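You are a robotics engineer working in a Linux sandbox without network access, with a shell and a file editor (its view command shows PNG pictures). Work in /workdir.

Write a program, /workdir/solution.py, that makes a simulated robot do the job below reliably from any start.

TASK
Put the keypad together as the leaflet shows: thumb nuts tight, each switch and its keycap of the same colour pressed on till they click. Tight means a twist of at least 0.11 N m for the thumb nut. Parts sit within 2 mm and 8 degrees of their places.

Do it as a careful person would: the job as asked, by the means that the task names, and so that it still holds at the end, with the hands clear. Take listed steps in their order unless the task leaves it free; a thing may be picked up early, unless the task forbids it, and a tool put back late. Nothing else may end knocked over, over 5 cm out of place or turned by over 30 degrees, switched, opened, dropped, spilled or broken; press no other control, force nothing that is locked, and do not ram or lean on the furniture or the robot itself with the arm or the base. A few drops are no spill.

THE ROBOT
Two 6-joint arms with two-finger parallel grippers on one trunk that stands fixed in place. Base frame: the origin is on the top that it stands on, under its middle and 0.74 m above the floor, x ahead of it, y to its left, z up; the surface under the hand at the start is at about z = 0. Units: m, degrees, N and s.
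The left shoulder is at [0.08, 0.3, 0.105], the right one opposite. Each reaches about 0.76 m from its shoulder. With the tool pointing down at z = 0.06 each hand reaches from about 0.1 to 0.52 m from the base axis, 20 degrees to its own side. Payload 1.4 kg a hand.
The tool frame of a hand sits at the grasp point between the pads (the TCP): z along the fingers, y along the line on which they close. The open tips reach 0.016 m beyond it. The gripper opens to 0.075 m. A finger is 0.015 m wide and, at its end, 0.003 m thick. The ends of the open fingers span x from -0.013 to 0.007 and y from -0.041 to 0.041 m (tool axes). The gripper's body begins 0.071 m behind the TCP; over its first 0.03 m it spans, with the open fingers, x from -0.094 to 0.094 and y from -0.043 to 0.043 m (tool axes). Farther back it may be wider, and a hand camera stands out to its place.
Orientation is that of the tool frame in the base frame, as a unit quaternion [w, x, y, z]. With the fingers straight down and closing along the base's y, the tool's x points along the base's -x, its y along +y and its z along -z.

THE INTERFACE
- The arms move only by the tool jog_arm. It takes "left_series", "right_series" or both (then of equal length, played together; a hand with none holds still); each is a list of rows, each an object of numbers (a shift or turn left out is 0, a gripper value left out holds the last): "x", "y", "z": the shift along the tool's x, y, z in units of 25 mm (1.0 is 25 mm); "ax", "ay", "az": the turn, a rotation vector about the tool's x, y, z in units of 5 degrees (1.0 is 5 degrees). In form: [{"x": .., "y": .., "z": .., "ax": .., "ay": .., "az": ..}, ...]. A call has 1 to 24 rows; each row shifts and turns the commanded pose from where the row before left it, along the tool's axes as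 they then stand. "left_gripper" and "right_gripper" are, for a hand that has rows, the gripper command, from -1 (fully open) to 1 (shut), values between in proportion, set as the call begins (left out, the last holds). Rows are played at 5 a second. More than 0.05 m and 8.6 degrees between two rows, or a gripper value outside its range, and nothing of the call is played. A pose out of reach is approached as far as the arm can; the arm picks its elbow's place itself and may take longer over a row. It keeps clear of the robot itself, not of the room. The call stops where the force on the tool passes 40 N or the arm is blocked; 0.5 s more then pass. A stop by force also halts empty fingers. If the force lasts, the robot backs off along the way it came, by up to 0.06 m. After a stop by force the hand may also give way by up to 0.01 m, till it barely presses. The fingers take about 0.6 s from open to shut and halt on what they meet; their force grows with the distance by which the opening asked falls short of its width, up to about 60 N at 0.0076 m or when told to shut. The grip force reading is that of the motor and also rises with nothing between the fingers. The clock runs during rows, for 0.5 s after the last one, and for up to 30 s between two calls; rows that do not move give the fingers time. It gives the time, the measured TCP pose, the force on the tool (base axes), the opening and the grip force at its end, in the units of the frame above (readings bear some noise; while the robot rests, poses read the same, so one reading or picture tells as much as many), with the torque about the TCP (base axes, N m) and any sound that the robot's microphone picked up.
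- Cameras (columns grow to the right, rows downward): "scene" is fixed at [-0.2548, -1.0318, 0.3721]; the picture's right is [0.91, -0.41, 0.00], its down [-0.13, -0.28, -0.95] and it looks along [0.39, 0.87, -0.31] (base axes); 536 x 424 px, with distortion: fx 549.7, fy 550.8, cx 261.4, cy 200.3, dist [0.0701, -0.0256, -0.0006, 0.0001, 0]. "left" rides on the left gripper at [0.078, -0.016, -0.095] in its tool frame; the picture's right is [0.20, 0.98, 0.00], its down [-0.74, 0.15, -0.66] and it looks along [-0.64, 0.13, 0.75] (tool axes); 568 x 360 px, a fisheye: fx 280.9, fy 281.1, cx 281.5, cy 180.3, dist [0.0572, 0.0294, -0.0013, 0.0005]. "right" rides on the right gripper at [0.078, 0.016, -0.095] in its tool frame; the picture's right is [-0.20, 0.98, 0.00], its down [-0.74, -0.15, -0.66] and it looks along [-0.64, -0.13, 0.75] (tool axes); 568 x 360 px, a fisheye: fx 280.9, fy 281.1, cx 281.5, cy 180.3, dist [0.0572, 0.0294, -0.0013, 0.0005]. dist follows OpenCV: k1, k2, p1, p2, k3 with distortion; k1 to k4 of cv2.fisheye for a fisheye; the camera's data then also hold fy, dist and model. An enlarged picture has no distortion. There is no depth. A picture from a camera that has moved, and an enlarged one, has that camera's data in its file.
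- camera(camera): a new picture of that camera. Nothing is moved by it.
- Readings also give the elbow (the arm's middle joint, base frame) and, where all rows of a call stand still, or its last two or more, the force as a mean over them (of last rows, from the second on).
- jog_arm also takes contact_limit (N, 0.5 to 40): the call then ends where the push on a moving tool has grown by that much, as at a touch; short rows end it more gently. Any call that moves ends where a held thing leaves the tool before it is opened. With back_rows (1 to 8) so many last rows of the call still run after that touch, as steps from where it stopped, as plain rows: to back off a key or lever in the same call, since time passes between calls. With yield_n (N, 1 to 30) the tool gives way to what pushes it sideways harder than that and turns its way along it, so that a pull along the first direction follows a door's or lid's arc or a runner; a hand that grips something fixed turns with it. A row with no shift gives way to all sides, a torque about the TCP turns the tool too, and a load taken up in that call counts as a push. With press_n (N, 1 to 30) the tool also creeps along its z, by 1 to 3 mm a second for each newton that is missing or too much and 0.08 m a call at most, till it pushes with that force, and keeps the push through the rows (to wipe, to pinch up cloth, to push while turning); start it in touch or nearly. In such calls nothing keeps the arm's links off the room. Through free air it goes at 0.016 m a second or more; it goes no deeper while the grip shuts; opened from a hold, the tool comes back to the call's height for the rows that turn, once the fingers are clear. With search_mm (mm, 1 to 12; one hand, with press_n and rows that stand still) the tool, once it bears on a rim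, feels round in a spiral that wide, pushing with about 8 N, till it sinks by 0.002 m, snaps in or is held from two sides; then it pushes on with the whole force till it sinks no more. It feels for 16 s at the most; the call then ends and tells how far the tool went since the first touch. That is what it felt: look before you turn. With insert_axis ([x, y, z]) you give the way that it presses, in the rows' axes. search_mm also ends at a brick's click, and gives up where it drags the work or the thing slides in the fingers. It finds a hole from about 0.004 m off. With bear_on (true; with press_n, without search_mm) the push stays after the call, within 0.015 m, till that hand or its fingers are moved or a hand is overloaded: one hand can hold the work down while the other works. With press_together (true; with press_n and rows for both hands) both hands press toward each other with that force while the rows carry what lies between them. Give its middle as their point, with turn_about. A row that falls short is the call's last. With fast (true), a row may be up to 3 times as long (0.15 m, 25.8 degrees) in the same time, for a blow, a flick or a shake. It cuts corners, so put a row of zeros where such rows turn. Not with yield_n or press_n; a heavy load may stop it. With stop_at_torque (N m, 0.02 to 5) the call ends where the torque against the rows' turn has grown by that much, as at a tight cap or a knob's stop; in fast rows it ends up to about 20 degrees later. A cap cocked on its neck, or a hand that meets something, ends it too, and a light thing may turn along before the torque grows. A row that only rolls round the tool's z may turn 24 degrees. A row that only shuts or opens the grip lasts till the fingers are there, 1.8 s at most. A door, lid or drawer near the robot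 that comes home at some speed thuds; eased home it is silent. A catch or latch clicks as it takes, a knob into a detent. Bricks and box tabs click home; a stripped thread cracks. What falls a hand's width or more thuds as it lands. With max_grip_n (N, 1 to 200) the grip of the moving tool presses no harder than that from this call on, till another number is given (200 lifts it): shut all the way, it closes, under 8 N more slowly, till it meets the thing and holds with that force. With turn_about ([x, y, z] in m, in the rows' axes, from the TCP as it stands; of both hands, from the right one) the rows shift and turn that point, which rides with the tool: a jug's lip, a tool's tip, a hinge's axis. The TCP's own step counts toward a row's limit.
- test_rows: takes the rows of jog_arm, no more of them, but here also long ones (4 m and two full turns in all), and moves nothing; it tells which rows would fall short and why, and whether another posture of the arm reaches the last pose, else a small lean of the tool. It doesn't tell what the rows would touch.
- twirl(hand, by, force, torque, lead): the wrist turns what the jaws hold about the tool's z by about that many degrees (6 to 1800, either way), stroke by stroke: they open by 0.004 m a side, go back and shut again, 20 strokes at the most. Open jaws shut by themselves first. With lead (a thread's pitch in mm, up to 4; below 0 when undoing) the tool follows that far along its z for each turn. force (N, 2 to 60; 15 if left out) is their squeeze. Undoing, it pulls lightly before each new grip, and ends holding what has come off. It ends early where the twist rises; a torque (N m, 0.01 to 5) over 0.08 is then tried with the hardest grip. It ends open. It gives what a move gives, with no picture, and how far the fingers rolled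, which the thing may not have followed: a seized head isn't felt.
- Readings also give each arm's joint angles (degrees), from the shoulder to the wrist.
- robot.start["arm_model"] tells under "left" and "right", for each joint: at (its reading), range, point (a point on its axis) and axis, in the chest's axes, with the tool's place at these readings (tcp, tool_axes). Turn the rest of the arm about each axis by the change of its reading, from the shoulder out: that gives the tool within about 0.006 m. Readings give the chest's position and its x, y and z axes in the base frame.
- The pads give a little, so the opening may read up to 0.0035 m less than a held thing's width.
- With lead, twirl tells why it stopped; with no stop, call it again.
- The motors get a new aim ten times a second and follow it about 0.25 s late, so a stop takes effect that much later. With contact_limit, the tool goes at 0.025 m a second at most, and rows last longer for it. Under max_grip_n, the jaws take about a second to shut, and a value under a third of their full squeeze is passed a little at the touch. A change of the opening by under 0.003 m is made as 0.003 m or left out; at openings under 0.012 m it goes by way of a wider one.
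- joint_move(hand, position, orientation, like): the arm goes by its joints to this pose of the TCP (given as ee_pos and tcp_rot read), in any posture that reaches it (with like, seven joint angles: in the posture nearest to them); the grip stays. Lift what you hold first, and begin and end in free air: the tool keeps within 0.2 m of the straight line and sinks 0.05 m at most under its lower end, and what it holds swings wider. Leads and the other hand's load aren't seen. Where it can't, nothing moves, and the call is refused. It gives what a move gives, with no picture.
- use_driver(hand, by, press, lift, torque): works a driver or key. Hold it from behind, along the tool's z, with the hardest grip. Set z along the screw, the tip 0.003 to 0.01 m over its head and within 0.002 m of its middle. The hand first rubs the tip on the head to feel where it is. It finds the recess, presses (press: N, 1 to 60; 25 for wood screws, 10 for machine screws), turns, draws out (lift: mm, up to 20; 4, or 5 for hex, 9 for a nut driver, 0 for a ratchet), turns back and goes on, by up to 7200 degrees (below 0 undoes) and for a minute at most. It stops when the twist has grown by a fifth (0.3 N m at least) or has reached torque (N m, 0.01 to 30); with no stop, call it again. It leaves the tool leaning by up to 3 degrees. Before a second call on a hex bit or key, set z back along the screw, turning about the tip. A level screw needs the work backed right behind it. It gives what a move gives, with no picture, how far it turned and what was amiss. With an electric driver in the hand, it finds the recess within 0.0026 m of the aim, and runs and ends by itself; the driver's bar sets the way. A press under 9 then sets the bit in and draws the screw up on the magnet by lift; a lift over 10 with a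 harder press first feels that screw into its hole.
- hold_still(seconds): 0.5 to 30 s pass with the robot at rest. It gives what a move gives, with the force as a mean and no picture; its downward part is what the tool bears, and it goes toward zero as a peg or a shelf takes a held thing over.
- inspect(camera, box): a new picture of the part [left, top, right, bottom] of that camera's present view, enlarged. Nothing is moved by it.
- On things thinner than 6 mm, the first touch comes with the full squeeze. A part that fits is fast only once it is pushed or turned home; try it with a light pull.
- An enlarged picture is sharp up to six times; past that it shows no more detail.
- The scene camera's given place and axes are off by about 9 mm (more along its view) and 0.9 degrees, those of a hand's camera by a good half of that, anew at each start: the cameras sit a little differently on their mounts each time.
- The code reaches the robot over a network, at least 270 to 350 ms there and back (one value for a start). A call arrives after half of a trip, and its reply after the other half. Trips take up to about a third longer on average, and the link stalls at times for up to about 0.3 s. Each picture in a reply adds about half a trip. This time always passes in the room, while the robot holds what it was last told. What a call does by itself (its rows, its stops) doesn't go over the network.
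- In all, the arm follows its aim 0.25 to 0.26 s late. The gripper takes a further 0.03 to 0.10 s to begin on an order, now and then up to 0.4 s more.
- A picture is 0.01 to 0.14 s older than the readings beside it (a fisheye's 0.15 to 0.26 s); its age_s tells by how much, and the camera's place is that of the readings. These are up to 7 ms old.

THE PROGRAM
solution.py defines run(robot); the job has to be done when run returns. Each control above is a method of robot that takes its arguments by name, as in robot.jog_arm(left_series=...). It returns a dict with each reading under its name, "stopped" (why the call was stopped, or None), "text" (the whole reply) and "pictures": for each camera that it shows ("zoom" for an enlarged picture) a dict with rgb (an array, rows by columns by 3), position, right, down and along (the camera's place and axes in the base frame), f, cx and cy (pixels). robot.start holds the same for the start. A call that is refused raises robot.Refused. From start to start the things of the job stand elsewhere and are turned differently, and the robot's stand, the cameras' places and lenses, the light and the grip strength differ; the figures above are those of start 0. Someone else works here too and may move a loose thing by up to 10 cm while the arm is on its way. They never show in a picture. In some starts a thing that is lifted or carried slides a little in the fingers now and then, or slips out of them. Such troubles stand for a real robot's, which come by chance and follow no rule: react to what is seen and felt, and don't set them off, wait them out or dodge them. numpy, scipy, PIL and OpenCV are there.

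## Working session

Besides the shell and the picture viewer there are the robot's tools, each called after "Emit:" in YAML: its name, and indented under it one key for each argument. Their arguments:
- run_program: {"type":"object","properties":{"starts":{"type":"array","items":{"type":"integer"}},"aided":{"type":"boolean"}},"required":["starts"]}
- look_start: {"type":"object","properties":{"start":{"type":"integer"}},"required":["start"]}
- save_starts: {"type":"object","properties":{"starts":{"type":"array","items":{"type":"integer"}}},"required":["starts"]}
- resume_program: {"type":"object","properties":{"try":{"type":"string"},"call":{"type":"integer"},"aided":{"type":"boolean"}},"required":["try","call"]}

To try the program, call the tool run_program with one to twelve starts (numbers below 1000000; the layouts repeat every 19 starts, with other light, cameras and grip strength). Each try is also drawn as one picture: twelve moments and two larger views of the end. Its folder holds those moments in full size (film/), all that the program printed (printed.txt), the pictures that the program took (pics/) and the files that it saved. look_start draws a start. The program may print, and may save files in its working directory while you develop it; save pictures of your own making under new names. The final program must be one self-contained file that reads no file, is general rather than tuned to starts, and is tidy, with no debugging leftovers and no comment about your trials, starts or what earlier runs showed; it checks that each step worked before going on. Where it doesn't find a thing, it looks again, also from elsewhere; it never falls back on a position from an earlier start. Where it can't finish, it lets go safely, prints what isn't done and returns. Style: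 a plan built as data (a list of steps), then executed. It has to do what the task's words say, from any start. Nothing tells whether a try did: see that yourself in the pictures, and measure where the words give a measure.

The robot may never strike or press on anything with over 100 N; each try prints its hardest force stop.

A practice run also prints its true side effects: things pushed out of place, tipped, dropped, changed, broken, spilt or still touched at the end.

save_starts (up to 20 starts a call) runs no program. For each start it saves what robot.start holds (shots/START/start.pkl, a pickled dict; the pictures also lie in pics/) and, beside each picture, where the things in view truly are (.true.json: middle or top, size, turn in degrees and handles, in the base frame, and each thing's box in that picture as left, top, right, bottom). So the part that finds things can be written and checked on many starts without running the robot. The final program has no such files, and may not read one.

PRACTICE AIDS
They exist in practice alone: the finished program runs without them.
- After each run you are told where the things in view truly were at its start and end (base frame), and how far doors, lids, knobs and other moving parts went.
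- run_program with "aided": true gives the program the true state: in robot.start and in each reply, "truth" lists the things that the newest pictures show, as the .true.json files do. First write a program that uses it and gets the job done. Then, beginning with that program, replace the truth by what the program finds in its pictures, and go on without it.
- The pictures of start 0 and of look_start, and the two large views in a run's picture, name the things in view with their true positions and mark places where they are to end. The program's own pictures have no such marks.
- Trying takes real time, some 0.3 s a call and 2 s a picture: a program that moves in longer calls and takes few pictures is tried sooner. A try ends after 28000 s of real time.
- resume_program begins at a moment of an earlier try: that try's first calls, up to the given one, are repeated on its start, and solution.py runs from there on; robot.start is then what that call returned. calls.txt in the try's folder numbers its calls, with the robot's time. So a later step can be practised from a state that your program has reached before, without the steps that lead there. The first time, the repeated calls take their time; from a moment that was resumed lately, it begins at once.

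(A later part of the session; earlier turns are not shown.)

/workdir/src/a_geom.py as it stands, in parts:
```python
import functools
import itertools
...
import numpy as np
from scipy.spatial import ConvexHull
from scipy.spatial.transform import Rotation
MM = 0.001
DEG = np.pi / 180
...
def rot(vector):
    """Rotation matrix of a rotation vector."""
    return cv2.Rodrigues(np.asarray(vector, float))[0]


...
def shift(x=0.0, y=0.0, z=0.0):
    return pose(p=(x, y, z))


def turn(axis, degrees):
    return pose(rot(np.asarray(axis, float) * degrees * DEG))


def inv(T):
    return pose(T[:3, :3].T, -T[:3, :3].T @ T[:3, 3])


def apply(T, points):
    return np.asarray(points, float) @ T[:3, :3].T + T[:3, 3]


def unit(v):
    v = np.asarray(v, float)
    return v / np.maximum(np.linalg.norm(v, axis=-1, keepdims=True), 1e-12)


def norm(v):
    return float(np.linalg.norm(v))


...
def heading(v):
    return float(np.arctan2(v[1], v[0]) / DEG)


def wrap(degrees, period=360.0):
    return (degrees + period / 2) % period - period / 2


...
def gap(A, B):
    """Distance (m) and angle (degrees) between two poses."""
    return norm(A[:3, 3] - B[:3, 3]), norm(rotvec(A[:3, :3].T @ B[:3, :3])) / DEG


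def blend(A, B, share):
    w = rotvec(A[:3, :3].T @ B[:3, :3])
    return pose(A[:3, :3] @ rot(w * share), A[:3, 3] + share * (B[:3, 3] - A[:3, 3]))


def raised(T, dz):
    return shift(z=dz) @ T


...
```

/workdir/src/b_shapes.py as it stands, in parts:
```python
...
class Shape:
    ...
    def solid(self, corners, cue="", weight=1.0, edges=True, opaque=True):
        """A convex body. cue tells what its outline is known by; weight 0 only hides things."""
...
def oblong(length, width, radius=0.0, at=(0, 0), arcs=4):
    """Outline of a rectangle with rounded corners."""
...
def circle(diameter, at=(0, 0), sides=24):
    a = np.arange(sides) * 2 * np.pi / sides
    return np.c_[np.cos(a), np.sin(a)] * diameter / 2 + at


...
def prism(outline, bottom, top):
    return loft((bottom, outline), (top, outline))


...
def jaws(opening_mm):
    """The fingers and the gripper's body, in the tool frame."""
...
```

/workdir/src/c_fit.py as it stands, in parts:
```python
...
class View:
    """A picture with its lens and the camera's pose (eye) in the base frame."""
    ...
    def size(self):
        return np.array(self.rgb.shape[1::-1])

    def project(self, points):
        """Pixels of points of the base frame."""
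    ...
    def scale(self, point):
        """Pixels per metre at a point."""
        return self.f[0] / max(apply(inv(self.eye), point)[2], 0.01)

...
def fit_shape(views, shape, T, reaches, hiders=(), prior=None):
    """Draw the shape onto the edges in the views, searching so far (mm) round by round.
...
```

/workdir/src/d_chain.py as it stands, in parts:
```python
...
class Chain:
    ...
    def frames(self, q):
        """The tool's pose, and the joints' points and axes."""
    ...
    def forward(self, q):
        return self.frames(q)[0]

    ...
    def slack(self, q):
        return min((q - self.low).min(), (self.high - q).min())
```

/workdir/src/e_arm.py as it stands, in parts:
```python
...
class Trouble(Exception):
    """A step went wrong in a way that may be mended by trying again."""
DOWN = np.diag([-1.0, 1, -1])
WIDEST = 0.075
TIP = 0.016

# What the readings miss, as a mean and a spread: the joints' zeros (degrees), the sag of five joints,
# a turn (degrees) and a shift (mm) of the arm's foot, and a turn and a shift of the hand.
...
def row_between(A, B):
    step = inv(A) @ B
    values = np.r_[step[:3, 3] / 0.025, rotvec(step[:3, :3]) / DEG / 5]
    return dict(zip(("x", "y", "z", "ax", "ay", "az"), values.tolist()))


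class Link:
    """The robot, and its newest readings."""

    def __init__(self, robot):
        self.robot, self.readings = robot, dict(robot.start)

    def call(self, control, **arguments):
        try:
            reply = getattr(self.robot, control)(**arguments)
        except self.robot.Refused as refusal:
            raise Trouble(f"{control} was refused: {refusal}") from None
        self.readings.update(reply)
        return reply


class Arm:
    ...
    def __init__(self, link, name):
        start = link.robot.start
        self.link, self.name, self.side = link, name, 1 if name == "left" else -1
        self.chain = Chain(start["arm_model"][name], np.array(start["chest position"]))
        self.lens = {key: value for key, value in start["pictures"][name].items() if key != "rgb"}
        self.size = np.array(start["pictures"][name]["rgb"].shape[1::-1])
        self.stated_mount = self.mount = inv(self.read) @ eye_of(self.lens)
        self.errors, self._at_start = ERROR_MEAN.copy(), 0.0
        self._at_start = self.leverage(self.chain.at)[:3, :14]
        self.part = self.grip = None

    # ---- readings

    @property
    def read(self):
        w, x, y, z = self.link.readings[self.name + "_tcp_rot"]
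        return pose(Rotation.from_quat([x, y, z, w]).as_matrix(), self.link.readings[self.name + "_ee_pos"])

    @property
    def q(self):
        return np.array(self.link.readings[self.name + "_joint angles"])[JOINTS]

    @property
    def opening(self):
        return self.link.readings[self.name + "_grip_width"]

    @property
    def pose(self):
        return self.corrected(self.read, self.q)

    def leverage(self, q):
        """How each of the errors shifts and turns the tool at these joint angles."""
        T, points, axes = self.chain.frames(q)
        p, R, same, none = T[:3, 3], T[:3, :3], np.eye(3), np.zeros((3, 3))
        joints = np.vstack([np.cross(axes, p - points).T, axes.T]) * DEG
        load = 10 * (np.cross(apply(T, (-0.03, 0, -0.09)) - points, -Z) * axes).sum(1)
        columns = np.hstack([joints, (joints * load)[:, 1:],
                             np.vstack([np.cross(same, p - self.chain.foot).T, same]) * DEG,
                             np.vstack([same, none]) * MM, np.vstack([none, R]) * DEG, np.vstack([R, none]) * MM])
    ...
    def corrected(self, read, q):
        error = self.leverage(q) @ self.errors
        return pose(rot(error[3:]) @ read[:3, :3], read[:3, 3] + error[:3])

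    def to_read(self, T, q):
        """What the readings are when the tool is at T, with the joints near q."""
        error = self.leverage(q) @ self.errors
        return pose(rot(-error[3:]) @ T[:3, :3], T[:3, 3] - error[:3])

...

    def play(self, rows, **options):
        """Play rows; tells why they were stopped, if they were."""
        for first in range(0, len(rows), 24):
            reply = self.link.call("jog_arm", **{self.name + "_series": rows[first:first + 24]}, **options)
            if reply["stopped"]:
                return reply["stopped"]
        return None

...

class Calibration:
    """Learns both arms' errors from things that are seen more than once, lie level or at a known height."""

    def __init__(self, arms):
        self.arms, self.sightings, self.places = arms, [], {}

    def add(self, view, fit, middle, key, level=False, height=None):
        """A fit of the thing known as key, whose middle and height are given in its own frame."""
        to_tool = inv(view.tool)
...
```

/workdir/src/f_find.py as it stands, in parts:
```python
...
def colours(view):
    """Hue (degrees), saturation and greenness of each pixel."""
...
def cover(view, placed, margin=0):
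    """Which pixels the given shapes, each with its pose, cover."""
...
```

```bash
cd /workdir && grep holding runs/026_start10/log.txt; python3 - <<'E'
p='src/e_arm.py'; s=open(p).read()
s=s.replace('''class Link:
    """The robot, and its newest readings."""

    def __init__(self, robot):
        self.robot, self.readings = robot, dict(robot.start)
''','''class HandView(View):
    """A picture from a hand's camera, placed by the arm's readings."""

    def __init__(self, picture, arm):
        super().__init__(picture, None)
        self.arm, self.read, self.q, self.jaws = arm, arm.read, arm.q, jaws(round(arm.opening / MM))
        self.refresh()

    def refresh(self):
        """Take up what has since been learnt about the arm's errors."""
        self.tool = self.arm.corrected(self.read, self.q)
        self.eye, self.hiders = self.tool @ self.arm.mount, [(self.jaws, self.tool)]


class Link:
    """The robot, its newest readings and the snaps that it has heard."""

    def __init__(self, robot):
        self.robot, self.readings, self.snaps = robot, dict(robot.start), 0
''')
s=s.replace('''        self.readings.update(reply)
''','''        self.readings.update(reply)
        self.snaps += any(line.startswith("heard") and ("snap" in line or "click" in line)
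                          for line in reply["text"].splitlines())
''')
s=s.replace('''        self.part = self.grip = None
''','''        self.part = self.grip = None
        self.mount_known, self.parking = False, self.q
''')
s=s.replace('''    @property
    def pose(self):
        return self.corrected(self.read, self.q)
''','''    @property
    def force(self):
        return np.array(self.link.readings[self.name + "_ft_force"])

    @property
    def twist(self):
        """The torque on the tool about the vertical."""
        return self.link.readings[self.name + "_torque"][2]

    @property
    def pose(self):
        return self.corrected(self.read, self.q)

    def station(self, azimuth, radius, height, roll=0):
        """A pose with the tool pointing down; angles count outward, away from the other arm."""
        around = rot(Z * self.side * azimuth * DEG)
        return pose(rot(Z * self.side * roll * DEG) @ around @ DOWN, self.chain.foot + around @ (radius, 0, height))
''')
a=s.index('    def play(self'); b=s.index('class Calibration')
s=s[:a]+'''    def play(self, rows, may_stop=False, **options):
        """Play rows. A stop is a trouble unless it may stop; then it tells whether it did."""
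        for first in range(0, len(rows), 24):
            reply = self.link.call("jog_arm", **{self.name + "_series": rows[first:first + 24]}, **options)
            if reply["stopped"] and may_stop:
                return True
            if reply["stopped"]:
                raise Trouble(f"the {self.name} arm was {reply['stopped']}")
        return False

    def trace(self, poses, rest=0, **options):
        """Go through these read poses, taking the first one for where the tool stands."""
        return self.play([row_between(*pair) for pair in zip(poses, poses[1:])] + [STILL] * rest, **options)

    def aim(self, T):
        """The read pose that brings the tool to T."""
        q = self.joints(T, -3)
        if q is None:
            raise Trouble(f"a pose is out of the {self.name} arm's reach")
        return self.to_read(T, q)

    def move(self, T, step=0.02, **options):
        """Go straight toward a pose, by as much as the readings say is missing."""
        start, goal = self.read, self.aim(T)
        distance, degrees = gap(start, goal)
        count = int(max(distance / step, degrees / 6)) + 1
        return self.trace([blend(start, goal, k / count) for k in range(count + 1)], **options)

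    def settle(self, T, within=0.6 * MM, tries=4):
        """Go to a pose and mend what the joints' friction leaves over."""
        for _ in range(tries):
            self.move(T, rest=1)
            distance, degrees = gap(self.pose, T)
            if distance < within and degrees < within / MM:
                break

    def path(self, postures):
        """Read poses along the way by the joints from here through these postures."""
        poses, step = [self.chain.forward(self.q)], 0.03 if self.part else 0.045
        for a, b in zip([self.q] + postures, postures):
            for count in itertools.count(int(np.abs(b - a).max() / 12) + 1):
                leg = [self.chain.forward(a + (b - a) * k / count) for k in range(count + 1)]
                if np.all(np.max([gap(*pair) for pair in zip(leg, leg[1:])], 0) < (step, 8.4)):
                    break
            poses += leg[1:]
        return poses

    def can_trace(self, poses):
        """Whether the robot itself finds these read poses within its reach and clear of its body."""
        poses = [poses[round(k)] for k in np.linspace(0, len(poses) - 1, min(len(poses), 25))]
        rows = [row_between(*pair) for pair in zip(poses, poses[1:])]
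        return "fall short" not in self.link.call("test_rows", **{self.name + "_series": rows})["text"]

    def rise(self, height):
        """Go up by this much, swinging in where the arm can't go straight up."""
        goal = raised(self.pose, height)
        if self.joints(goal, 1) is None:
            self.trace(self.path([self.chain.lifted(self.q, height)]), rest=1)
        else:
            self.settle(goal, 0.2 * height, 3)

    def open(self, width):
        self.play([STILL], **{self.name + "_gripper": 1 - 2 * min(width / WIDEST, 1)})

    def shut(self, force):
        self.play([STILL] * 2, max_grip_n=force, **{self.name + "_gripper": 1})

    def wiggle(self, radius):
        """Go round in a level spiral and come back to its middle."""
        t = np.linspace(0, 1, 23)
        spiral = np.r_[radius * np.minimum(1.2 * t, 1) * np.exp(6j * np.pi * t), 0]
        self.trace([shift(point.real, point.imag) @ self.read for point in spiral])

    def press(self, force, rows):
        """Push straight down with this force."""
        self.play([STILL] * rows, press_n=force, insert_axis=(-self.read[2, :3]).tolist())

    # ---- the hand's camera

    def camera(self, T=None):
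        return View(self.lens, (self.pose if T is None else T) @ self.mount)

    def look(self, points=None, margin=0.0):
        """A picture: the whole view, or the part of it that shows these points with a margin (m)."""
        if points is None:
            return HandView(self.link.call("camera", camera=self.name)["pictures"][self.name], self)
        camera, points = self.camera(), np.atleast_2d(points)
        pixels = camera.project(points).clip(0, self.size)
        half = np.ptp(pixels, axis=0).max() / 2 + margin * camera.scale(points.mean(0))
        half = int(np.clip(half, 47, self.size[1] // 2))
        middle = ((pixels.min(0) + pixels.max(0)) / 2).clip(half, self.size - half).astype(int)
        box = [*(middle - half).tolist(), *(middle + half).tolist()]
        return HandView(self.link.call("inspect", camera=self.name, box=box)["pictures"]["zoom"], self)

    def find_mount(self):
        """Find where the camera truly sits, from the outlines of the fingers."""
        self.open(0.07)
        views = [self.look(apply(self.pose, (0, y, 0.006)), 0.024) for y in (-0.035, 0.035)]
        for view in views:
            view.eye = self.stated_mount
        shape, prior = jaws(round(self.opening / MM, 1)), (np.eye(4), (0.008,) * 3, (0.4,) * 3)
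        fits = [fit_shape(views, shape, shift(d * MM, y * MM, d * MM), (5, 3, 1.5, 0.8, 0.4), prior=prior)
                for y in (-5, 0, 5) for d in (-6, 0, 6)]
        best = max(fits, key=lambda fit: fit.score)
        if best.score > 0.35:
            self.mount, self.mount_known = inv(best.T) @ self.stated_mount, True


'''+s[b:]
s=s.replace('''TIP = 0.016
''','''TIP = 0.016
STILL = {"z": 0}
''')
open(p,'w').write(s)
p='src/d_chain.py'; s=open(p).read()
s+='''
    def lifted(self, q, height):
        """The posture swung up at the shoulder till the tool is about this much higher."""
        reach = max(norm((self.forward(q)[:3, 3] - self.foot)[:2]), 0.2)
        return q - np.eye(6)[1] * self.signs[1] * height / reach / DEG
'''
open(p,'w').write(s)
E
cat > src/g_room.py <<'E'


# ---------------------------------------------------------------- the things and the room

class Thing:
    """A part of the keypad, and where it was last seen."""

    def __init__(self, kind, colour=None):
        self.kind, self.colour, self.shape = kind, colour, SHAPES[kind]
        self.hue = HUES.get(colour)
        self.sighting = self.key = self.case = self.site = None
        self.found, self.score, self.looks = False, 0.0, 0

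    def __str__(self):
        return f"{self.colour or ''} {self.kind}".strip()

    @property
    def T(self):
        if self.site is not None:
            return self.case.T @ self.site
        arm, read, q, in_tool = self.sighting
        return arm.corrected(read, q) @ in_tool

    @property
    def middle(self):
        return apply(self.T, self.shape.middle)

    def seen(self, view, T, moved=False):
        self.sighting, self.found = (view.arm, view.read, view.q, inv(view.tool) @ T), True
        if moved or self.key is None:
            self.key, self.looks = object(), 0

    def left_by(self, arm):
        self.sighting, self.key = (arm, arm.read, arm.q, arm.grip), None

    def alike(self, T, like):
        """Of the poses in which the thing looks as it does at T, the one nearest to another."""
        degrees = heading((inv(T) @ like)[:3, 0] + np.cross((inv(T) @ like)[:3, 1], Z))
        return T @ turn(Z, degrees - wrap(degrees, SYMMETRY[self.kind]))


SYMMETRY = {"case": 360, "board": 360, "plate": 180, "nut": 1e-3, "switch": 90, "keycap": 90}
CELL, CORNER, CELLS = 0.003, np.array([-0.3, -0.96]), (400, 640)
GROUND = np.dstack([np.moveaxis(np.indices(CELLS) + 0.5, 0, -1) * CELL + CORNER, np.zeros(CELLS)])
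TRAY, STAND = 0.006, 0.014
LEAFLETS_FROM, LEAFLET_SLOPE = 0.41, 1.8
BLOCKED = 50.0


def cells(points):
    index = ((np.asarray(points)[..., :2] - CORNER) / CELL).astype(int).clip(0, np.array(CELLS) - 1)
    return index[..., 0], index[..., 1]


def stamp(layer, points, value):
    """Fill the cells under the hull of these points."""
    return cv2.fillConvexPoly(layer, cv2.convexHull(np.int32(np.transpose(cells(points)[::-1]))), float(value))


def under(points, margin=0.0):
    return widen(stamp(np.zeros(CELLS, np.uint8), points, 1), margin) > 0


def disc(radius):
    return cv2.getStructuringElement(cv2.MORPH_ELLIPSE, (2 * round(radius / CELL) + 1,) * 2)


def widen(layer, margin):
    return cv2.dilate(layer, disc(margin))


def without_specks(mask, radius):
    return cv2.morphologyEx(np.uint8(mask), cv2.MORPH_OPEN, disc(radius)) > 0


class Room:
    """Heights of what stays where it is. What isn't green table or a tray is taken to stand in the way."""

    def __init__(self, arms):
        self.arms, self.views, self.first_seen = arms, [], {}
        self.floor = self.tall = self.bare = self.inside = None

    @staticmethod
    def ground_in(view):
        """For each cell: 0 where the view doesn't show it, 2 where it shows bare table, else 1."""
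        greenness = colours(view)[2]
        picture = 1 + cv2.medianBlur(np.uint8((greenness > 0.29) & (greenness < 0.8)), 5)
        picture[cover(view, view.hiders, 4)] = 0
        near = np.linalg.norm(GROUND - view.eye[:3, 3], axis=-1) < 0.7
        return cv2.remap(picture, np.float32(view.project(GROUND)), None, cv2.INTER_NEAREST) * near

    def chart(self, things, afresh=False):
        for view in self.views:
            if afresh or not hasattr(view, "ground"):
                view.refresh()
                view.ground = self.ground_in(view)
        ground = np.max([view.ground for view in self.views], 0)
        green = ground == 2
        table = np.vstack([GROUND[without_specks(green, 0.02)][:, :2], [(0.38, 0.33), (0.38, -0.33)]])
        table = table[ConvexHull(table).vertices]
        self.inside = under(np.vstack([table, table * (0, 1) + (CORNER[0], 0)]))

        self.floor, known = np.zeros(CELLS, np.float32), green.copy()
        for kind, thing in self.first_seen.items():
            if kind == "case":
                known |= under(apply(thing.T, thing.shape.corners), 0.02)
                continue
            T = thing.T @ turn(Z, 180 * (thing.T[0, 1] < 0))
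            tray = under(apply(T, prism(oblong(215, 255, at=(0, -88)), 0, 0) * MM), 0.012) & ~green
            self.floor[without_specks(tray, 0.006)] = TRAY
            stamp(self.floor, apply(T, thing.shape.corners * (0.9, 0.4, 1)), STAND)
            known |= tray
        strange = without_specks(~known, 0.015)
        self.bare = self.inside & ~strange & (self.floor == 0)

        far = strange & (GROUND[..., 0] > LEAFLETS_FROM)
        count = np.cumsum(far, 0)
        depth = (count - np.maximum.accumulate(np.where(far, 0, count), 0)) * CELL
        least = np.where(strange, 0.05, 0).astype(np.float32)
        for thing in things:
            least[under(apply(thing.T, thing.shape.corners), 0.035)] = 0
        for arm in self.arms:
            plate = under(arm.chain.foot + prism(oblong(76, 204), 0, 0) * MM)
            self.floor[plate], self.bare[plate], least[widen(np.uint8(plate), 0.02) > 0] = 0.02, False, 0
        self.tall = np.float32(np.where(self.inside, np.maximum(least, depth * LEAFLET_SLOPE), 9))


@functools.lru_cache(None)
def hand_points(opening_mm, side):
    """Points all over the fingers, the gripper's body and the camera, in the tool frame."""
    points = []
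    for low, high in zip(np.array(FINGER), np.array(FINGER[1:])):
        for z, back, front, thick in (low, (low + high) / 2):
            for x in np.linspace(back, front, 2 + int((front - back) / 22)):
                across = (0, thick) if z > -12 else (thick,)
                points += [(x, sign * (opening_mm / 2 + y), z) for sign in (1, -1) for y in across]
    points += [(x, y, -62) for x in (-94, -60, -25, 8) for y in (-1, 0, 1) * np.array(max(43, opening_mm / 2 + 24))]
    points += [(x, y, z) for x, y in circle(64, (-44, 0), 6) for z in (-100, -150)]
    points += [(78 + x, -16 * side + y, -102 + z) for x, y in circle(40, sides=6) for z in (-14, 12)]
    return np.array(points + [(x, -8 * side, -112) for x in (10, 35)]) * MM


def link_balls(joints, axes):
    """Balls (middles, radii) that fill an arm: its foot and upper arm first, then forearm and wrist."""
    shoulder, elbow, wrist = joints[1:4]
    above = unit(np.cross(wrist - elbow, axes[2])) * 0.03
    return (np.array([joints[0] * (1, 1, 0.6), *(shoulder + (elbow - shoulder) * k / 4 for k in range(5)),
                      *(elbow + (wrist - elbow) * k / 4 + above * (1 - k / 4) for k in range(1, 5)),
                      joints[4] + 0.035 * unit(joints[4] - joints[5] - axes[5] * (axes[5] @ (joints[4] - joints[5])))]),
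            np.array([45, 48, 34, 34, 34, 48, 40, 36, 34, 38, 42]) * MM)


POLE = np.array([(0, 0, 0)] + [(0, 0, 0.05 * k) for k in range(1, 10)]), np.array([0.06] + [0.025] * 9)
AROUND = np.vstack([np.c_[circle(2, sides=8), np.zeros(8)], -Z])


class Space:
    """The room with the given things in it, for telling how safe an arm's posture is."""

    def __init__(self, room, things, margin=0.009):
        self.room, self.low = room, np.zeros(CELLS, np.float32)
        solids = [apply(T, solid[2]) for thing in things for T in [thing.T] for solid in thing.shape.solids]
        for corners in sorted(solids, key=lambda corners: corners[:, 2].max()):
            stamp(self.low, corners, corners[:, 2].max())
        self.clearance = cv2.distanceTransform(np.uint8(room.bare & (self.low == 0)), cv2.DIST_L2, 5) * CELL
        self.low = np.maximum(self.low, room.floor)
        self.near_low = widen(np.where(self.low > TRAY * 1.5, self.low + 0.008, self.low), 0.006)
        self.tall, self.near_tall = widen(room.tall, margin), widen(room.tall, margin + 0.021)
        self.bodies = {}
        for arm, other in itertools.permutations(room.arms):
            balls = link_balls(*other.chain.frames(other.parking)[1:])
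            hand = apply(other.chain.forward(other.parking), [(-0.044, 0, -0.1), (-0.04, 0, -0.04), (0.07, 0, -0.1)])
            self.bodies[arm] = np.vstack([POLE[0], balls[0], hand]), np.r_[POLE[1], balls[1], 0.05, 0.07, 0.035]

    def risk(self, arm, q, opening, load=None):
        """0 in free air, more when near or on something, over BLOCKED in something. load: points in the tool frame."""
        read, joints, axes = arm.chain.frames(q)
        middles, radii = link_balls(joints, axes)
        hand = hand_points(round(opening / MM), arm.side)
        hand = apply(arm.corrected(read, q), hand if load is None else np.vstack([hand, load]))
        limbs = (middles[3:, None] + radii[3:, None, None] * AROUND).reshape(-1, 3)
        points = np.vstack([hand, limbs])
        at, z = cells(points), np.maximum(points[:, 2], 0)
        others = self.bodies[arm]
        room = min((cdist(points, others[0]) - others[1]).min(), (cdist(hand, middles[:5]) - radii[:5]).min())
        dug = max((self.low[at] - points[:, 2]).max(), 0) / MM
        hits = (self.tall[at] > z).sum() + max(dug - 7, 0) + max(0.012 - room, 0) / MM
        return (0.1 * (self.near_low[at] > z).sum() + 0.15 * (self.near_tall[at] > z).sum() + 2.5 * min(dug, 7)
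                + 0.4 * np.clip((0.035 - room) / MM, 0, 23) + (BLOCKED + hits if hits > 0 else 0))

    def cost(self, arm, poses, opening, load=None):
        """How awkward the worst of these tool poses is; infinite if one can't be taken."""
        worst = 0.0
        for T in poses:
            q = arm.joints(T)
            risk = np.inf if q is None else self.risk(arm, q, opening, load)
            if risk >= BLOCKED:
                return np.inf
            worst = max(worst, risk + max(14 - arm.chain.slack(q), 0) / 4 + abs(q[5]) / 120)
        return worst

    def routes(self, arm, goal, opening, load=None):
        """Lists of postures that lead safely to the goal posture, the better ones first."""
        start, chain = arm.q, arm.chain

        @functools.lru_cache(None)
        def risks(a, b):
            a, b = np.array(a), np.array(b)
            count = int(np.abs((b - a) * (1, 1, 1, 0.6, 0.6, 0.4)).max() / 2.5) + 1
            return [self.risk(arm, a + (b - a) * k / count, opening, load) for k in range(1, count + 1)]

        def drawn_in(q, radius, roll):
            via = arm.joints(arm.station(0, radius, 0.13), 0)
            return np.r_[q[0], via[1:5], roll]

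        ends = [[], *([chain.lifted(start, h)] for h in (0.03, 0.07))]
        ways = [[[], [chain.lifted(goal, 0.03)], [chain.lifted(goal, 0.07)]]]
        ways += [[[drawn_in(start, radius, roll), drawn_in(goal, radius, roll), *last]
                  for roll in (start[5], goal[5], 0, 90, -90) for last in ([], [chain.lifted(goal, 0.05)])]
                 for radius in (0.26, 0.21, 0.32)]
        limit = max(BLOCKED - 1, self.risk(arm, start, opening, load) + 2)
        fair = 1 + max(self.risk(arm, q, opening, load) for q in (start, goal))
        rough = []
        for way in ways:
            for middle, first in itertools.product(way, ends):
                route = [start, *first, *middle, goal]
                along = []
                for a, b in zip(route, route[1:]):
                    along += risks(tuple(a), tuple(b)) if max(along, default=0) <= limit else []
                if sum(along) <= 2 * fair and max(along) <= fair:
                    yield route[1:]
                elif max(along) <= limit:
                    rough.append((sum(along), route[1:]))
        yield from (route for _, route in sorted(rough, key=lambda item: item[0]))
E
sed -i 's/^from scipy.spatial import ConvexHull/from scipy.spatial import ConvexHull\nfrom scipy.spatial.distance import cdist/' src/a_geom.py; sed -i 's/^import functools/import copy\nimport functools/' src/a_geom.py
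```

```text
  holding pose [309.4  70.7  30.2] F [-1.5, 1.8, -5.7] T [-0.03, -0.02, 0.01] w 0.0538 32.1
```

```bash
cd /workdir && tail -22 runs/018_start2/log.txt | cut -c1-200; tail -32 runs/019_start2/log.txt | cut -c1-200; cat runs/019_start2/solution.py | head -30
```

```text
  shut pose [301.1 156.3  43. ] F [-1.5, -0.1, -0.5] T [0.02, -0.08, -0.03] w 0.0173 13.9
  turned pose [300.7 153.3  42.8] F [0.1, 0.0, -0.1] T [0.02, -0.08, 0.05] w 0.0173 14.5
    [ 0.21 -1.1   0.36  0.15 -0.33 79.37]
10 case 0.78 [299.14  68.05  -0.07  -0.65   0.52 -90.59] nut 0.79 [-85.4   -0.84  23.94] [([0.3, 0.156, 0.029], 117.0)]
  shut pose [301.2 155.7  44.5] F [-3.8, 2.0, -0.5] T [-0.03, -0.05, 0.0] w 0.0163 13.8
  turned pose [301.1 153.   44.3] F [1.5, -1.9, 0.3] T [0.11, -0.01, 0.06] w 0.0163 13.1
    [-0.14  0.3  -0.53  0.27  0.14 79.11]
  shut pose [300.2 154.8  43.4] F [-2.7, -0.7, 0.0] T [0.03, 0.03, 0.0] w 0.0173 13.9
  turned pose [301.3 154.1  43.4] F [1.0, 0.6, 0.1] T [-0.06, 0.09, -0.01] w 0.0173 13.6
    [ 0.21  1.36  0.36 -0.33  0.3  79.11]
12 case 0.79 [299.24  68.32  -0.26  -0.51   0.48 -90.61] nut 0.79 [-86.44  -0.28  22.  ] [([0.3, 0.156, 0.028], 162.0)]
  shut pose [300.6 155.3  42.2] F [-0.1, 0.3, -0.1] T [-0.04, -0.07, 0.01] w 0.0163 14.8
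  turned pose [301.2 153.7  41.9] F [2.6, -2.2, 1.0] T [-0.02, 0.14, 0.05] w 0.0163 14.5
    [ 0.08 -0.44 -0.2  -0.33 -0.2  79.43]
  shut pose [300.7 155.4  41.8] F [0.8, -0.8, 0.3] T [0.01, 0.0, -0.05] w 0.0173 13.8
  turned pose [300.8 153.4  42. ] F [2.4, -1.5, 0.6] T [0.01, 0.07, 0.09] w 0.0165 10.8
    [ 0.27 -0.89 -0.28 -0.21 -0.24 78.95]
14 case 0.78 [299.35  68.19  -0.23  -0.39   0.4  -90.71] nut 0.8 [-85.9   -0.56  22.22] [([0.3, 0.156, 0.028], -33.0)]
  shut pose [301.1 155.8  42. ] F [0.0, 0.4, 0.7] T [0.0, -0.02, 0.0] w 0.0173 9.3
  turned pose [300.7 152.8  42.1] F [2.3, -2.1, 1.0] T [0.03, -0.01, 0.1] w 0.0165 11.7
    [ 0.27 -0.79 -0.11 -0.66 -0.5  78.95]
CHECKPOINT c8 call 244
  shut pose [300.8 155.2  41.9] F [-0.5, -0.4, -0.5] T [-0.04, -0.12, 0.04] w 0.0168 51.9
76 roll 77.7 F [-2.2, 0.4, 0.5] T [-0.07, -0.12, 0.12] g 52.6 w 0.0168
72 roll 73.9 F [-1.3, -0.6, -0.7] T [0.01, -0.03, 0.14] g 51.8 w 0.0168[-90.0, -41.0]
68 roll 70.0 F [-2.2, 0.5, 0.0] T [0.01, -0.07, 0.16] g 52.3 w 0.0165
64 roll 65.3 F [-1.5, -0.1, 0.1] T [0.11, 0.1, 0.1] g 52.2 w 0.0165[-90.0, -41.0]
60 roll 61.4 F [-0.5, 1.0, -0.5] T [0.06, 0.06, 0.01] g 52.2 w 0.016
56 roll 57.1 F [-3.4, 0.3, 0.3] T [0.06, -0.03, 0.04] g 51.6 w 0.0158[-90.0, -41.0]
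52 roll 54.1 F [-2.4, 1.0, -0.7] T [-0.03, 0.0, 0.18] g 51.8 w 0.0155
48 roll 50.6 F [-1.1, -0.5, 0.7] T [0.27, 0.05, 0.15] g 52.2 w 0.0155[-90.0, -44.0]
44 roll 46.7 F [-1.4, 1.2, 0.5] T [0.04, 0.16, 0.2] g 52.2 w 0.0155
40 roll 43.1 F [-0.9, -0.3, -1.0] T [0.05, 0.14, 0.26] g 52.0 w 0.0155[-90.0, -51.0]
36 roll 39.3 F [0.9, -1.1, 0.0] T [0.16, 0.05, 0.24] g 52.0 w 0.0158
32 roll 35.4 F [-3.2, 1.8, 0.4] T [0.24, -0.04, 0.35] g 52.4 w 0.0158[-90.0, -58.0]
28 roll 31.3 F [-1.7, 0.8, 1.2] T [-0.03, 0.06, 0.35] g 52.4 w 0.0158
24 roll 27.7 F [0.1, 0.8, -0.9] T [0.26, 0.05, 0.37] g 52.4 w 0.0158[-90.0, -65.0]
20 roll 23.8 F [-0.5, -0.4, -0.8] T [0.3, 0.03, 0.42] g 51.7 w 0.0158
16 roll 20.0 F [0.3, -0.6, 0.5] T [0.26, -0.01, 0.39] g 52.2 w 0.0158[-91.0, -72.0]
import sys; sys.path.insert(0,'/workdir')
from exp import *
from exp import print
def run(robot):
    s=S.load(robot,'/workdir/runs/018_start2/c8.pkl'); case=SH['case']; C=s.C; a=s.L; tr=s.link.truth; N,hand,t=s.N,s.hand,s.t
    ref=joined([(case,np.eye(4)),(SH['plate'],shift(z=18*MM))])
    a.shut(200); s.show(a,'shut')
    for k in range(16):
        sweep(a,N,hand,[t,t-2,t-4]); t-=4; r=s.link.readings
        line=f"{t} roll {wrap(heading((inv(N)@a.pose@inv(hand))[:3,0])):.1f} F {r['left_ft_force']} T {r['left_torque']} g {r['left_gripper_force']} w {r['left_grip_width']}"
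        if k%2: a.look(N[:3,3],0.06); line+=str([(t_['yaw']) for n,t_ in tr.items() if n in('nut3','keypad case')])
        print(line)
```

```bash
cd /workdir; ls; wc -l src/*; cat src/a_geom.py src/b_shapes.py
```

```text
__pycache__
dev.py
dev2.py
exp.py
fing.pkl
geo.py
kin.py
lib.py
mont.py
o1.txt
o2.txt
pics
rect.py
runs
shots
solution.py
src
start0
t1.py
t10.py
t11.py
t12.py
t13.py
t14.py
t15.py
t16.py
t2.py
t3.py
t4.py
t5.py
t6.py
t7.py
t8.py
t9.py
v
x_boardplate.py
x_cap.py
x_switch.py
   97 src/a_geom.py
  190 src/b_shapes.py
  233 src/c_fit.py
   73 src/d_chain.py
  293 src/e_arm.py
  159 src/f_find.py
  234 src/g_room.py
 1279 total
import copy
import functools
import itertools
from dataclasses import dataclass, field

import cv2
import numpy as np
from scipy.spatial import ConvexHull
from scipy.spatial.distance import cdist
from scipy.spatial.transform import Rotation

MM = 0.001
DEG = np.pi / 180
X, Y, Z = np.eye(3)


# ---------------------------------------------------------------- geometry

def rot(vector):
    """Rotation matrix of a rotation vector."""
    return cv2.Rodrigues(np.asarray(vector, float))[0]


def rotvec(matrix):
    return Rotation.from_matrix(matrix).as_rotvec()


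def pose(R=None, p=(0, 0, 0)):
    T = np.eye(4)
    if R is not None:
        T[:3, :3] = R
    T[:3, 3] = p
    return T


def shift(x=0.0, y=0.0, z=0.0):
    return pose(p=(x, y, z))


def turn(axis, degrees):
    return pose(rot(np.asarray(axis, float) * degrees * DEG))


def inv(T):
    return pose(T[:3, :3].T, -T[:3, :3].T @ T[:3, 3])


def apply(T, points):
    return np.asarray(points, float) @ T[:3, :3].T + T[:3, 3]


def unit(v):
    v = np.asarray(v, float)
    return v / np.maximum(np.linalg.norm(v, axis=-1, keepdims=True), 1e-12)


def norm(v):
    return float(np.linalg.norm(v))


def angle(a, b):
    """Angle between two directions, in degrees."""
    return float(np.arccos(np.clip(unit(a) @ unit(b), -1, 1)) / DEG)


def heading(v):
    return float(np.arctan2(v[1], v[0]) / DEG)


def wrap(degrees, period=360.0):
    return (degrees + period / 2) % period - period / 2


def swing(a, b):
    """The shortest rotation that takes direction a to direction b."""
    axis = np.cross(unit(a), unit(b))
    if norm(axis) < 1e-9:
        axis = np.cross(a, X if abs(unit(a)[0]) < 0.9 else Y)
    return rot(unit(axis) * angle(a, b) * DEG)


def gap(A, B):
    """Distance (m) and angle (degrees) between two poses."""
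    return norm(A[:3, 3] - B[:3, 3]), norm(rotvec(A[:3, :3].T @ B[:3, :3])) / DEG


def blend(A, B, share):
    w = rotvec(A[:3, :3].T @ B[:3, :3])
    return pose(A[:3, :3] @ rot(w * share), A[:3, 3] + share * (B[:3, 3] - A[:3, 3]))


def raised(T, dz):
    return shift(z=dz) @ T


def at_height(T, z):
    return raised(T, z - T[2, 3])


# ---------------------------------------------------------------- shapes of the parts

class Shape:
    """Convex solids and painted lines (given in mm), with points sampled along their edges."""

    def __init__(self, step):
        self.step, self.solids, self.rows = step, [], []

    def _sample(self, a, b, n1, n2, out, smooth, cue, weight):
        length = norm(b - a)
        count = max(1, round(length / self.step))
        for share in (np.arange(count) + 0.5) / count:
            self.rows.append(((a + share * (b - a)) * MM, unit(b - a), n1, n2, out, smooth, cue,
                              weight * min(1.0, length / count / self.step)))

    def solid(self, corners, cue="", weight=1.0, edges=True, opaque=True):
        """A convex body. cue tells what its outline is known by; weight 0 only hides things."""
        corners = np.asarray(corners, float)
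        hull = ConvexHull(corners)
        planes = np.unique(hull.equations.round(5), axis=0)
        if opaque:
            self.solids.append((planes[:, :3], -planes[:, 3] * MM, corners[hull.vertices] * MM, cue))
        for i, neighbours in enumerate(hull.neighbors if weight else []):
            for j in neighbours[neighbours > i]:
                n1, n2 = hull.equations[i, :3], hull.equations[j, :3]
                if n1 @ n2 < 0.99995:
                    a, b = corners[np.intersect1d(hull.simplices[i], hull.simplices[j])[:2]]
                    smooth = n1 @ n2 > 0.8 or not edges
                    self._sample(a, b, n1, n2, unit(n1 + n2), smooth, cue, weight)
        return self

    def paint(self, outline, z, cue="", weight=1.0, facing=Z):
        """A closed line in a level face, anticlockwise."""
        points = np.c_[outline, np.full(len(outline), z)]
        for a, b in zip(points, np.roll(points, -1, 0)):
            self._sample(a, b, facing, facing, unit(np.cross(b - a, Z)), False, cue, weight)
        return self

    def done(self, columns=None):
        (self.points, self.tangents, self.n1, self.n2, self.out, self.smooth, self.cue,
         self.weight) = columns or (np.array(column) for column in zip(*self.rows))
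        self.painted = np.all(self.n1 == self.n2, axis=1)
        self.corners = np.vstack([solid[2] for solid in self.solids])
        self.middle = (self.corners.min(0) + self.corners.max(0)) / 2
        return self

    def hull(self, cue=None):
        corners = np.vstack([s[2] for s in self.solids if cue in (None, s[3])])
        return corners[ConvexHull(corners).vertices]

    def hides(self, eye, points):
        """Which of the points lie behind one of the solids, seen from the eye (own frame)."""
        hidden = np.zeros(len(points), bool)
        rays = eye - points
        for normals, offsets, _, _ in self.solids:
            outside = points @ normals.T - offsets + 0.06 * MM
            closing = rays @ normals.T
            with np.errstate(divide="ignore", invalid="ignore"):
                t = -outside / closing
            enter = np.where(closing < 0, t, 0).max(1).clip(0)
            leave = np.where(closing > 0, t, 1).min(1).clip(None, 1)
            hidden |= (enter < leave) & ~((closing == 0) & (outside > 0)).any(1)
        return hidden


def oblong(length, width, radius=0.0, at=(0, 0), arcs=4):
    """Outline of a rectangle with rounded corners."""
    points = []
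    for k, sign in enumerate(((1, 1), (-1, 1), (-1, -1), (1, -1))):
        centre = np.multiply(sign, (length / 2 - radius, width / 2 - radius)) + at
        for a in (k + np.linspace(0, 1, arcs if radius else 1)) * np.pi / 2:
            points.append(centre + radius * np.array([np.cos(a), np.sin(a)]))
    return np.array(points)


def circle(diameter, at=(0, 0), sides=24):
    a = np.arange(sides) * 2 * np.pi / sides
    return np.c_[np.cos(a), np.sin(a)] * diameter / 2 + at


def loft(*levels):
    """Corners of a body given as (height, outline) levels."""
    return np.vstack([np.c_[outline, np.full(len(outline), z)] for z, outline in levels])


def prism(outline, bottom, top):
    return loft((bottom, outline), (top, outline))


def joined(placed):
    """One shape made of several, each given with its pose."""
    whole, columns = Shape(0), []
    for shape, T in placed:
        R, p = T[:3, :3], T[:3, 3]
        whole.solids += [(n @ R.T, d + n @ R.T @ p, apply(T, corners), cue) for n, d, corners, cue in shape.solids]
        columns.append([apply(T, shape.points), *(v @ R.T for v in (shape.tangents, shape.n1, shape.n2, shape.out)),
                        shape.smooth, shape.cue, shape.weight])
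    return whole.done([np.concatenate(column) for column in zip(*columns)])


COLOURS = ("red", "orange", "yellow", "green", "blue", "purple")
HOLES = (np.arange(6) - 2.5) * 19.05
STUDS = (-86.0, 86.0)
FINGER = ((16, -3.7, 7.0, 2.8), (2.3, -16.2, 7.0, 5.3), (-11.3, -25.7, 7.1, 7.6), (-30, -48, 7.3, 15),
          (-43, -94, 7.45, 21), (-62, -94, 7.5, 24))  # along the tool's z: back edge, front edge and thickness


def case_shape():
    """The white stripe is on the -y side."""
    shape = Shape(1.5).solid(prism(oblong(203, 53.15, 5), 0.8, 11.3), weight=0.5)
    shape.solid(prism(oblong(116, 18), 11.3, 15.1), weight=0.5)
    for x in STUDS:
        shape.solid(prism(circle(16, (x, 0)), 11.3, 18), weight=2)
        stud = circle(4.93, (x, 0), 16)
        shape.solid(loft((18, stud), (29, stud), (29.6, circle(3.7, (x, 0), 16))), weight=1.5)
    for sign in itertools.product((-1, 1), repeat=2):
        shape.solid(prism(oblong(8.8, 3, at=np.multiply(sign, (61.7, 16.5))), 11.3, 16.4), weight=0.5)
        shape.solid(prism(oblong(3, 8.7, at=np.multiply(sign, (64.6, 13.65))), 11.3, 16.4), weight=0.5)
    return shape.paint(oblong(50.2, 4.4, at=(0, -24.2)), 11.4, "light", 2).done()


def board_shape():
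    """The white stripe is on the -y side."""
    shape = Shape(1.2).solid(prism(oblong(126.1, 30), 0, 1.6))
    for x in HOLES:
        shape.paint(circle(4.2, (x, 0), 8), 1.6, "dark", 0.7)
        for at in ((x - 4, 3.2), (x + 2.5, 5.25)):
            shape.paint(oblong(3.3, 2.75, at=at), 1.8, "light", 0.7)
    return shape.paint(oblong(50.3, 4.3, at=(0, -13.05)), 1.7, "light", 1.5).done()


def plate_shape():
    outline = oblong(194, 34, 4.2)
    shape = Shape(1.5).solid(prism(outline, 0, 4), weight=0.7, opaque=False)
    for side in (-1, 1):
        end = np.vstack([outline[outline[:, 0] > 0], [(HOLES[-1] + 7.2, y) for y in (-17, 17)]])
        shape.solid(prism(end * side, 0, 4), weight=0)
        shape.solid(prism(oblong(112, 9.8, at=(0, side * 12.1)), 0, 4), weight=0)
        shape.paint(circle(5.8, (side * STUDS[1], 0), 12), 4, "dark", 2)
    for x in HOLES:
        shape.paint(oblong(14.4, 14.4, at=(x, 0)), 4).paint(oblong(14.4, 14.4, at=(x, 0)), 0)
    for x in (HOLES[1:] + HOLES[:-1]) / 2:
        shape.solid(prism(oblong(4.65, 15, at=(x, 0)), 0, 4), weight=0)
    return shape.done()


def nut_shape():
    """The collar is underneath."""
    shape = Shape(0.6).solid(prism(circle(11, sides=32), 0, 3), "tint")
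    rim = circle(18, sides=40)
    shape.solid(loft((3, rim), (11.4, rim), (12, circle(16.8, sides=40))), "tint")
    return shape.paint(circle(5.8), 12).paint(circle(5.6), 0, facing=-Z).done()


def switch_shape():
    def square(side, radius=0.85):
        return oblong(side, side, radius)

    shape = Shape(0.6).solid(loft((0, square(12.8)), (1.15, square(14.1)), (4.5, square(14.1))), "dark", 0.4)
    shape.solid(prism(square(15.6, 0.4), 4.5, 5.7), "tint")
    shape.solid(loft((5.7, square(14.1)), (8, square(13.5)), (11.1, square(11.3))), "tint")
    shape.solid(prism(square(5.35, 0), 11.1, 12.2), "pale")
    for sides in ((4.1, 1.3), (1.3, 4.1)):
        shape.solid(prism(oblong(*sides), 12.2, 16.15), "pale")
    return shape.done()


def keycap_shape():
    body = loft((0, oblong(18, 18, 1.3)), (4.85, oblong(17.75, 17.75, 1.3)), (11.7, oblong(14.15, 14.15, 1.4)))
    shape = Shape(0.6).solid(body, "tint")
    shape.paint(oblong(4.4, 4.4), 0, "pale", facing=-Z)
    return shape.paint(circle(7.35), 11.7, "pale").paint(circle(4.6)[::-1], 11.7, "pale").done()


@functools.lru_cache(None)
def jaws(opening_mm):
    """The fingers and the gripper's body, in the tool frame."""
    shape = Shape(1.0).solid(prism(oblong(100, 86, at=(-44, 0)), -110, -62), weight=0)
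    levels = [(z, np.array([[back, 0], [front, 0], [front + 0.4, thick], [back + 1, thick]]) + (0, opening_mm / 2))
              for z, back, front, thick in FINGER]
    for side, k in itertools.product((1, -1), range(5)):
        shape.solid(loft(*levels[k:k + 2]) * (1, side, 1), "dark", float(k < 3), edges=False)
    return shape.done()


SHAPES = {"case": case_shape(), "board": board_shape(), "plate": plate_shape(), "nut": nut_shape(),
          "switch": switch_shape(), "keycap": keycap_shape()}
LARGE, SMALL = ("case", "board", "plate"), ("nut", "switch", "keycap")
```

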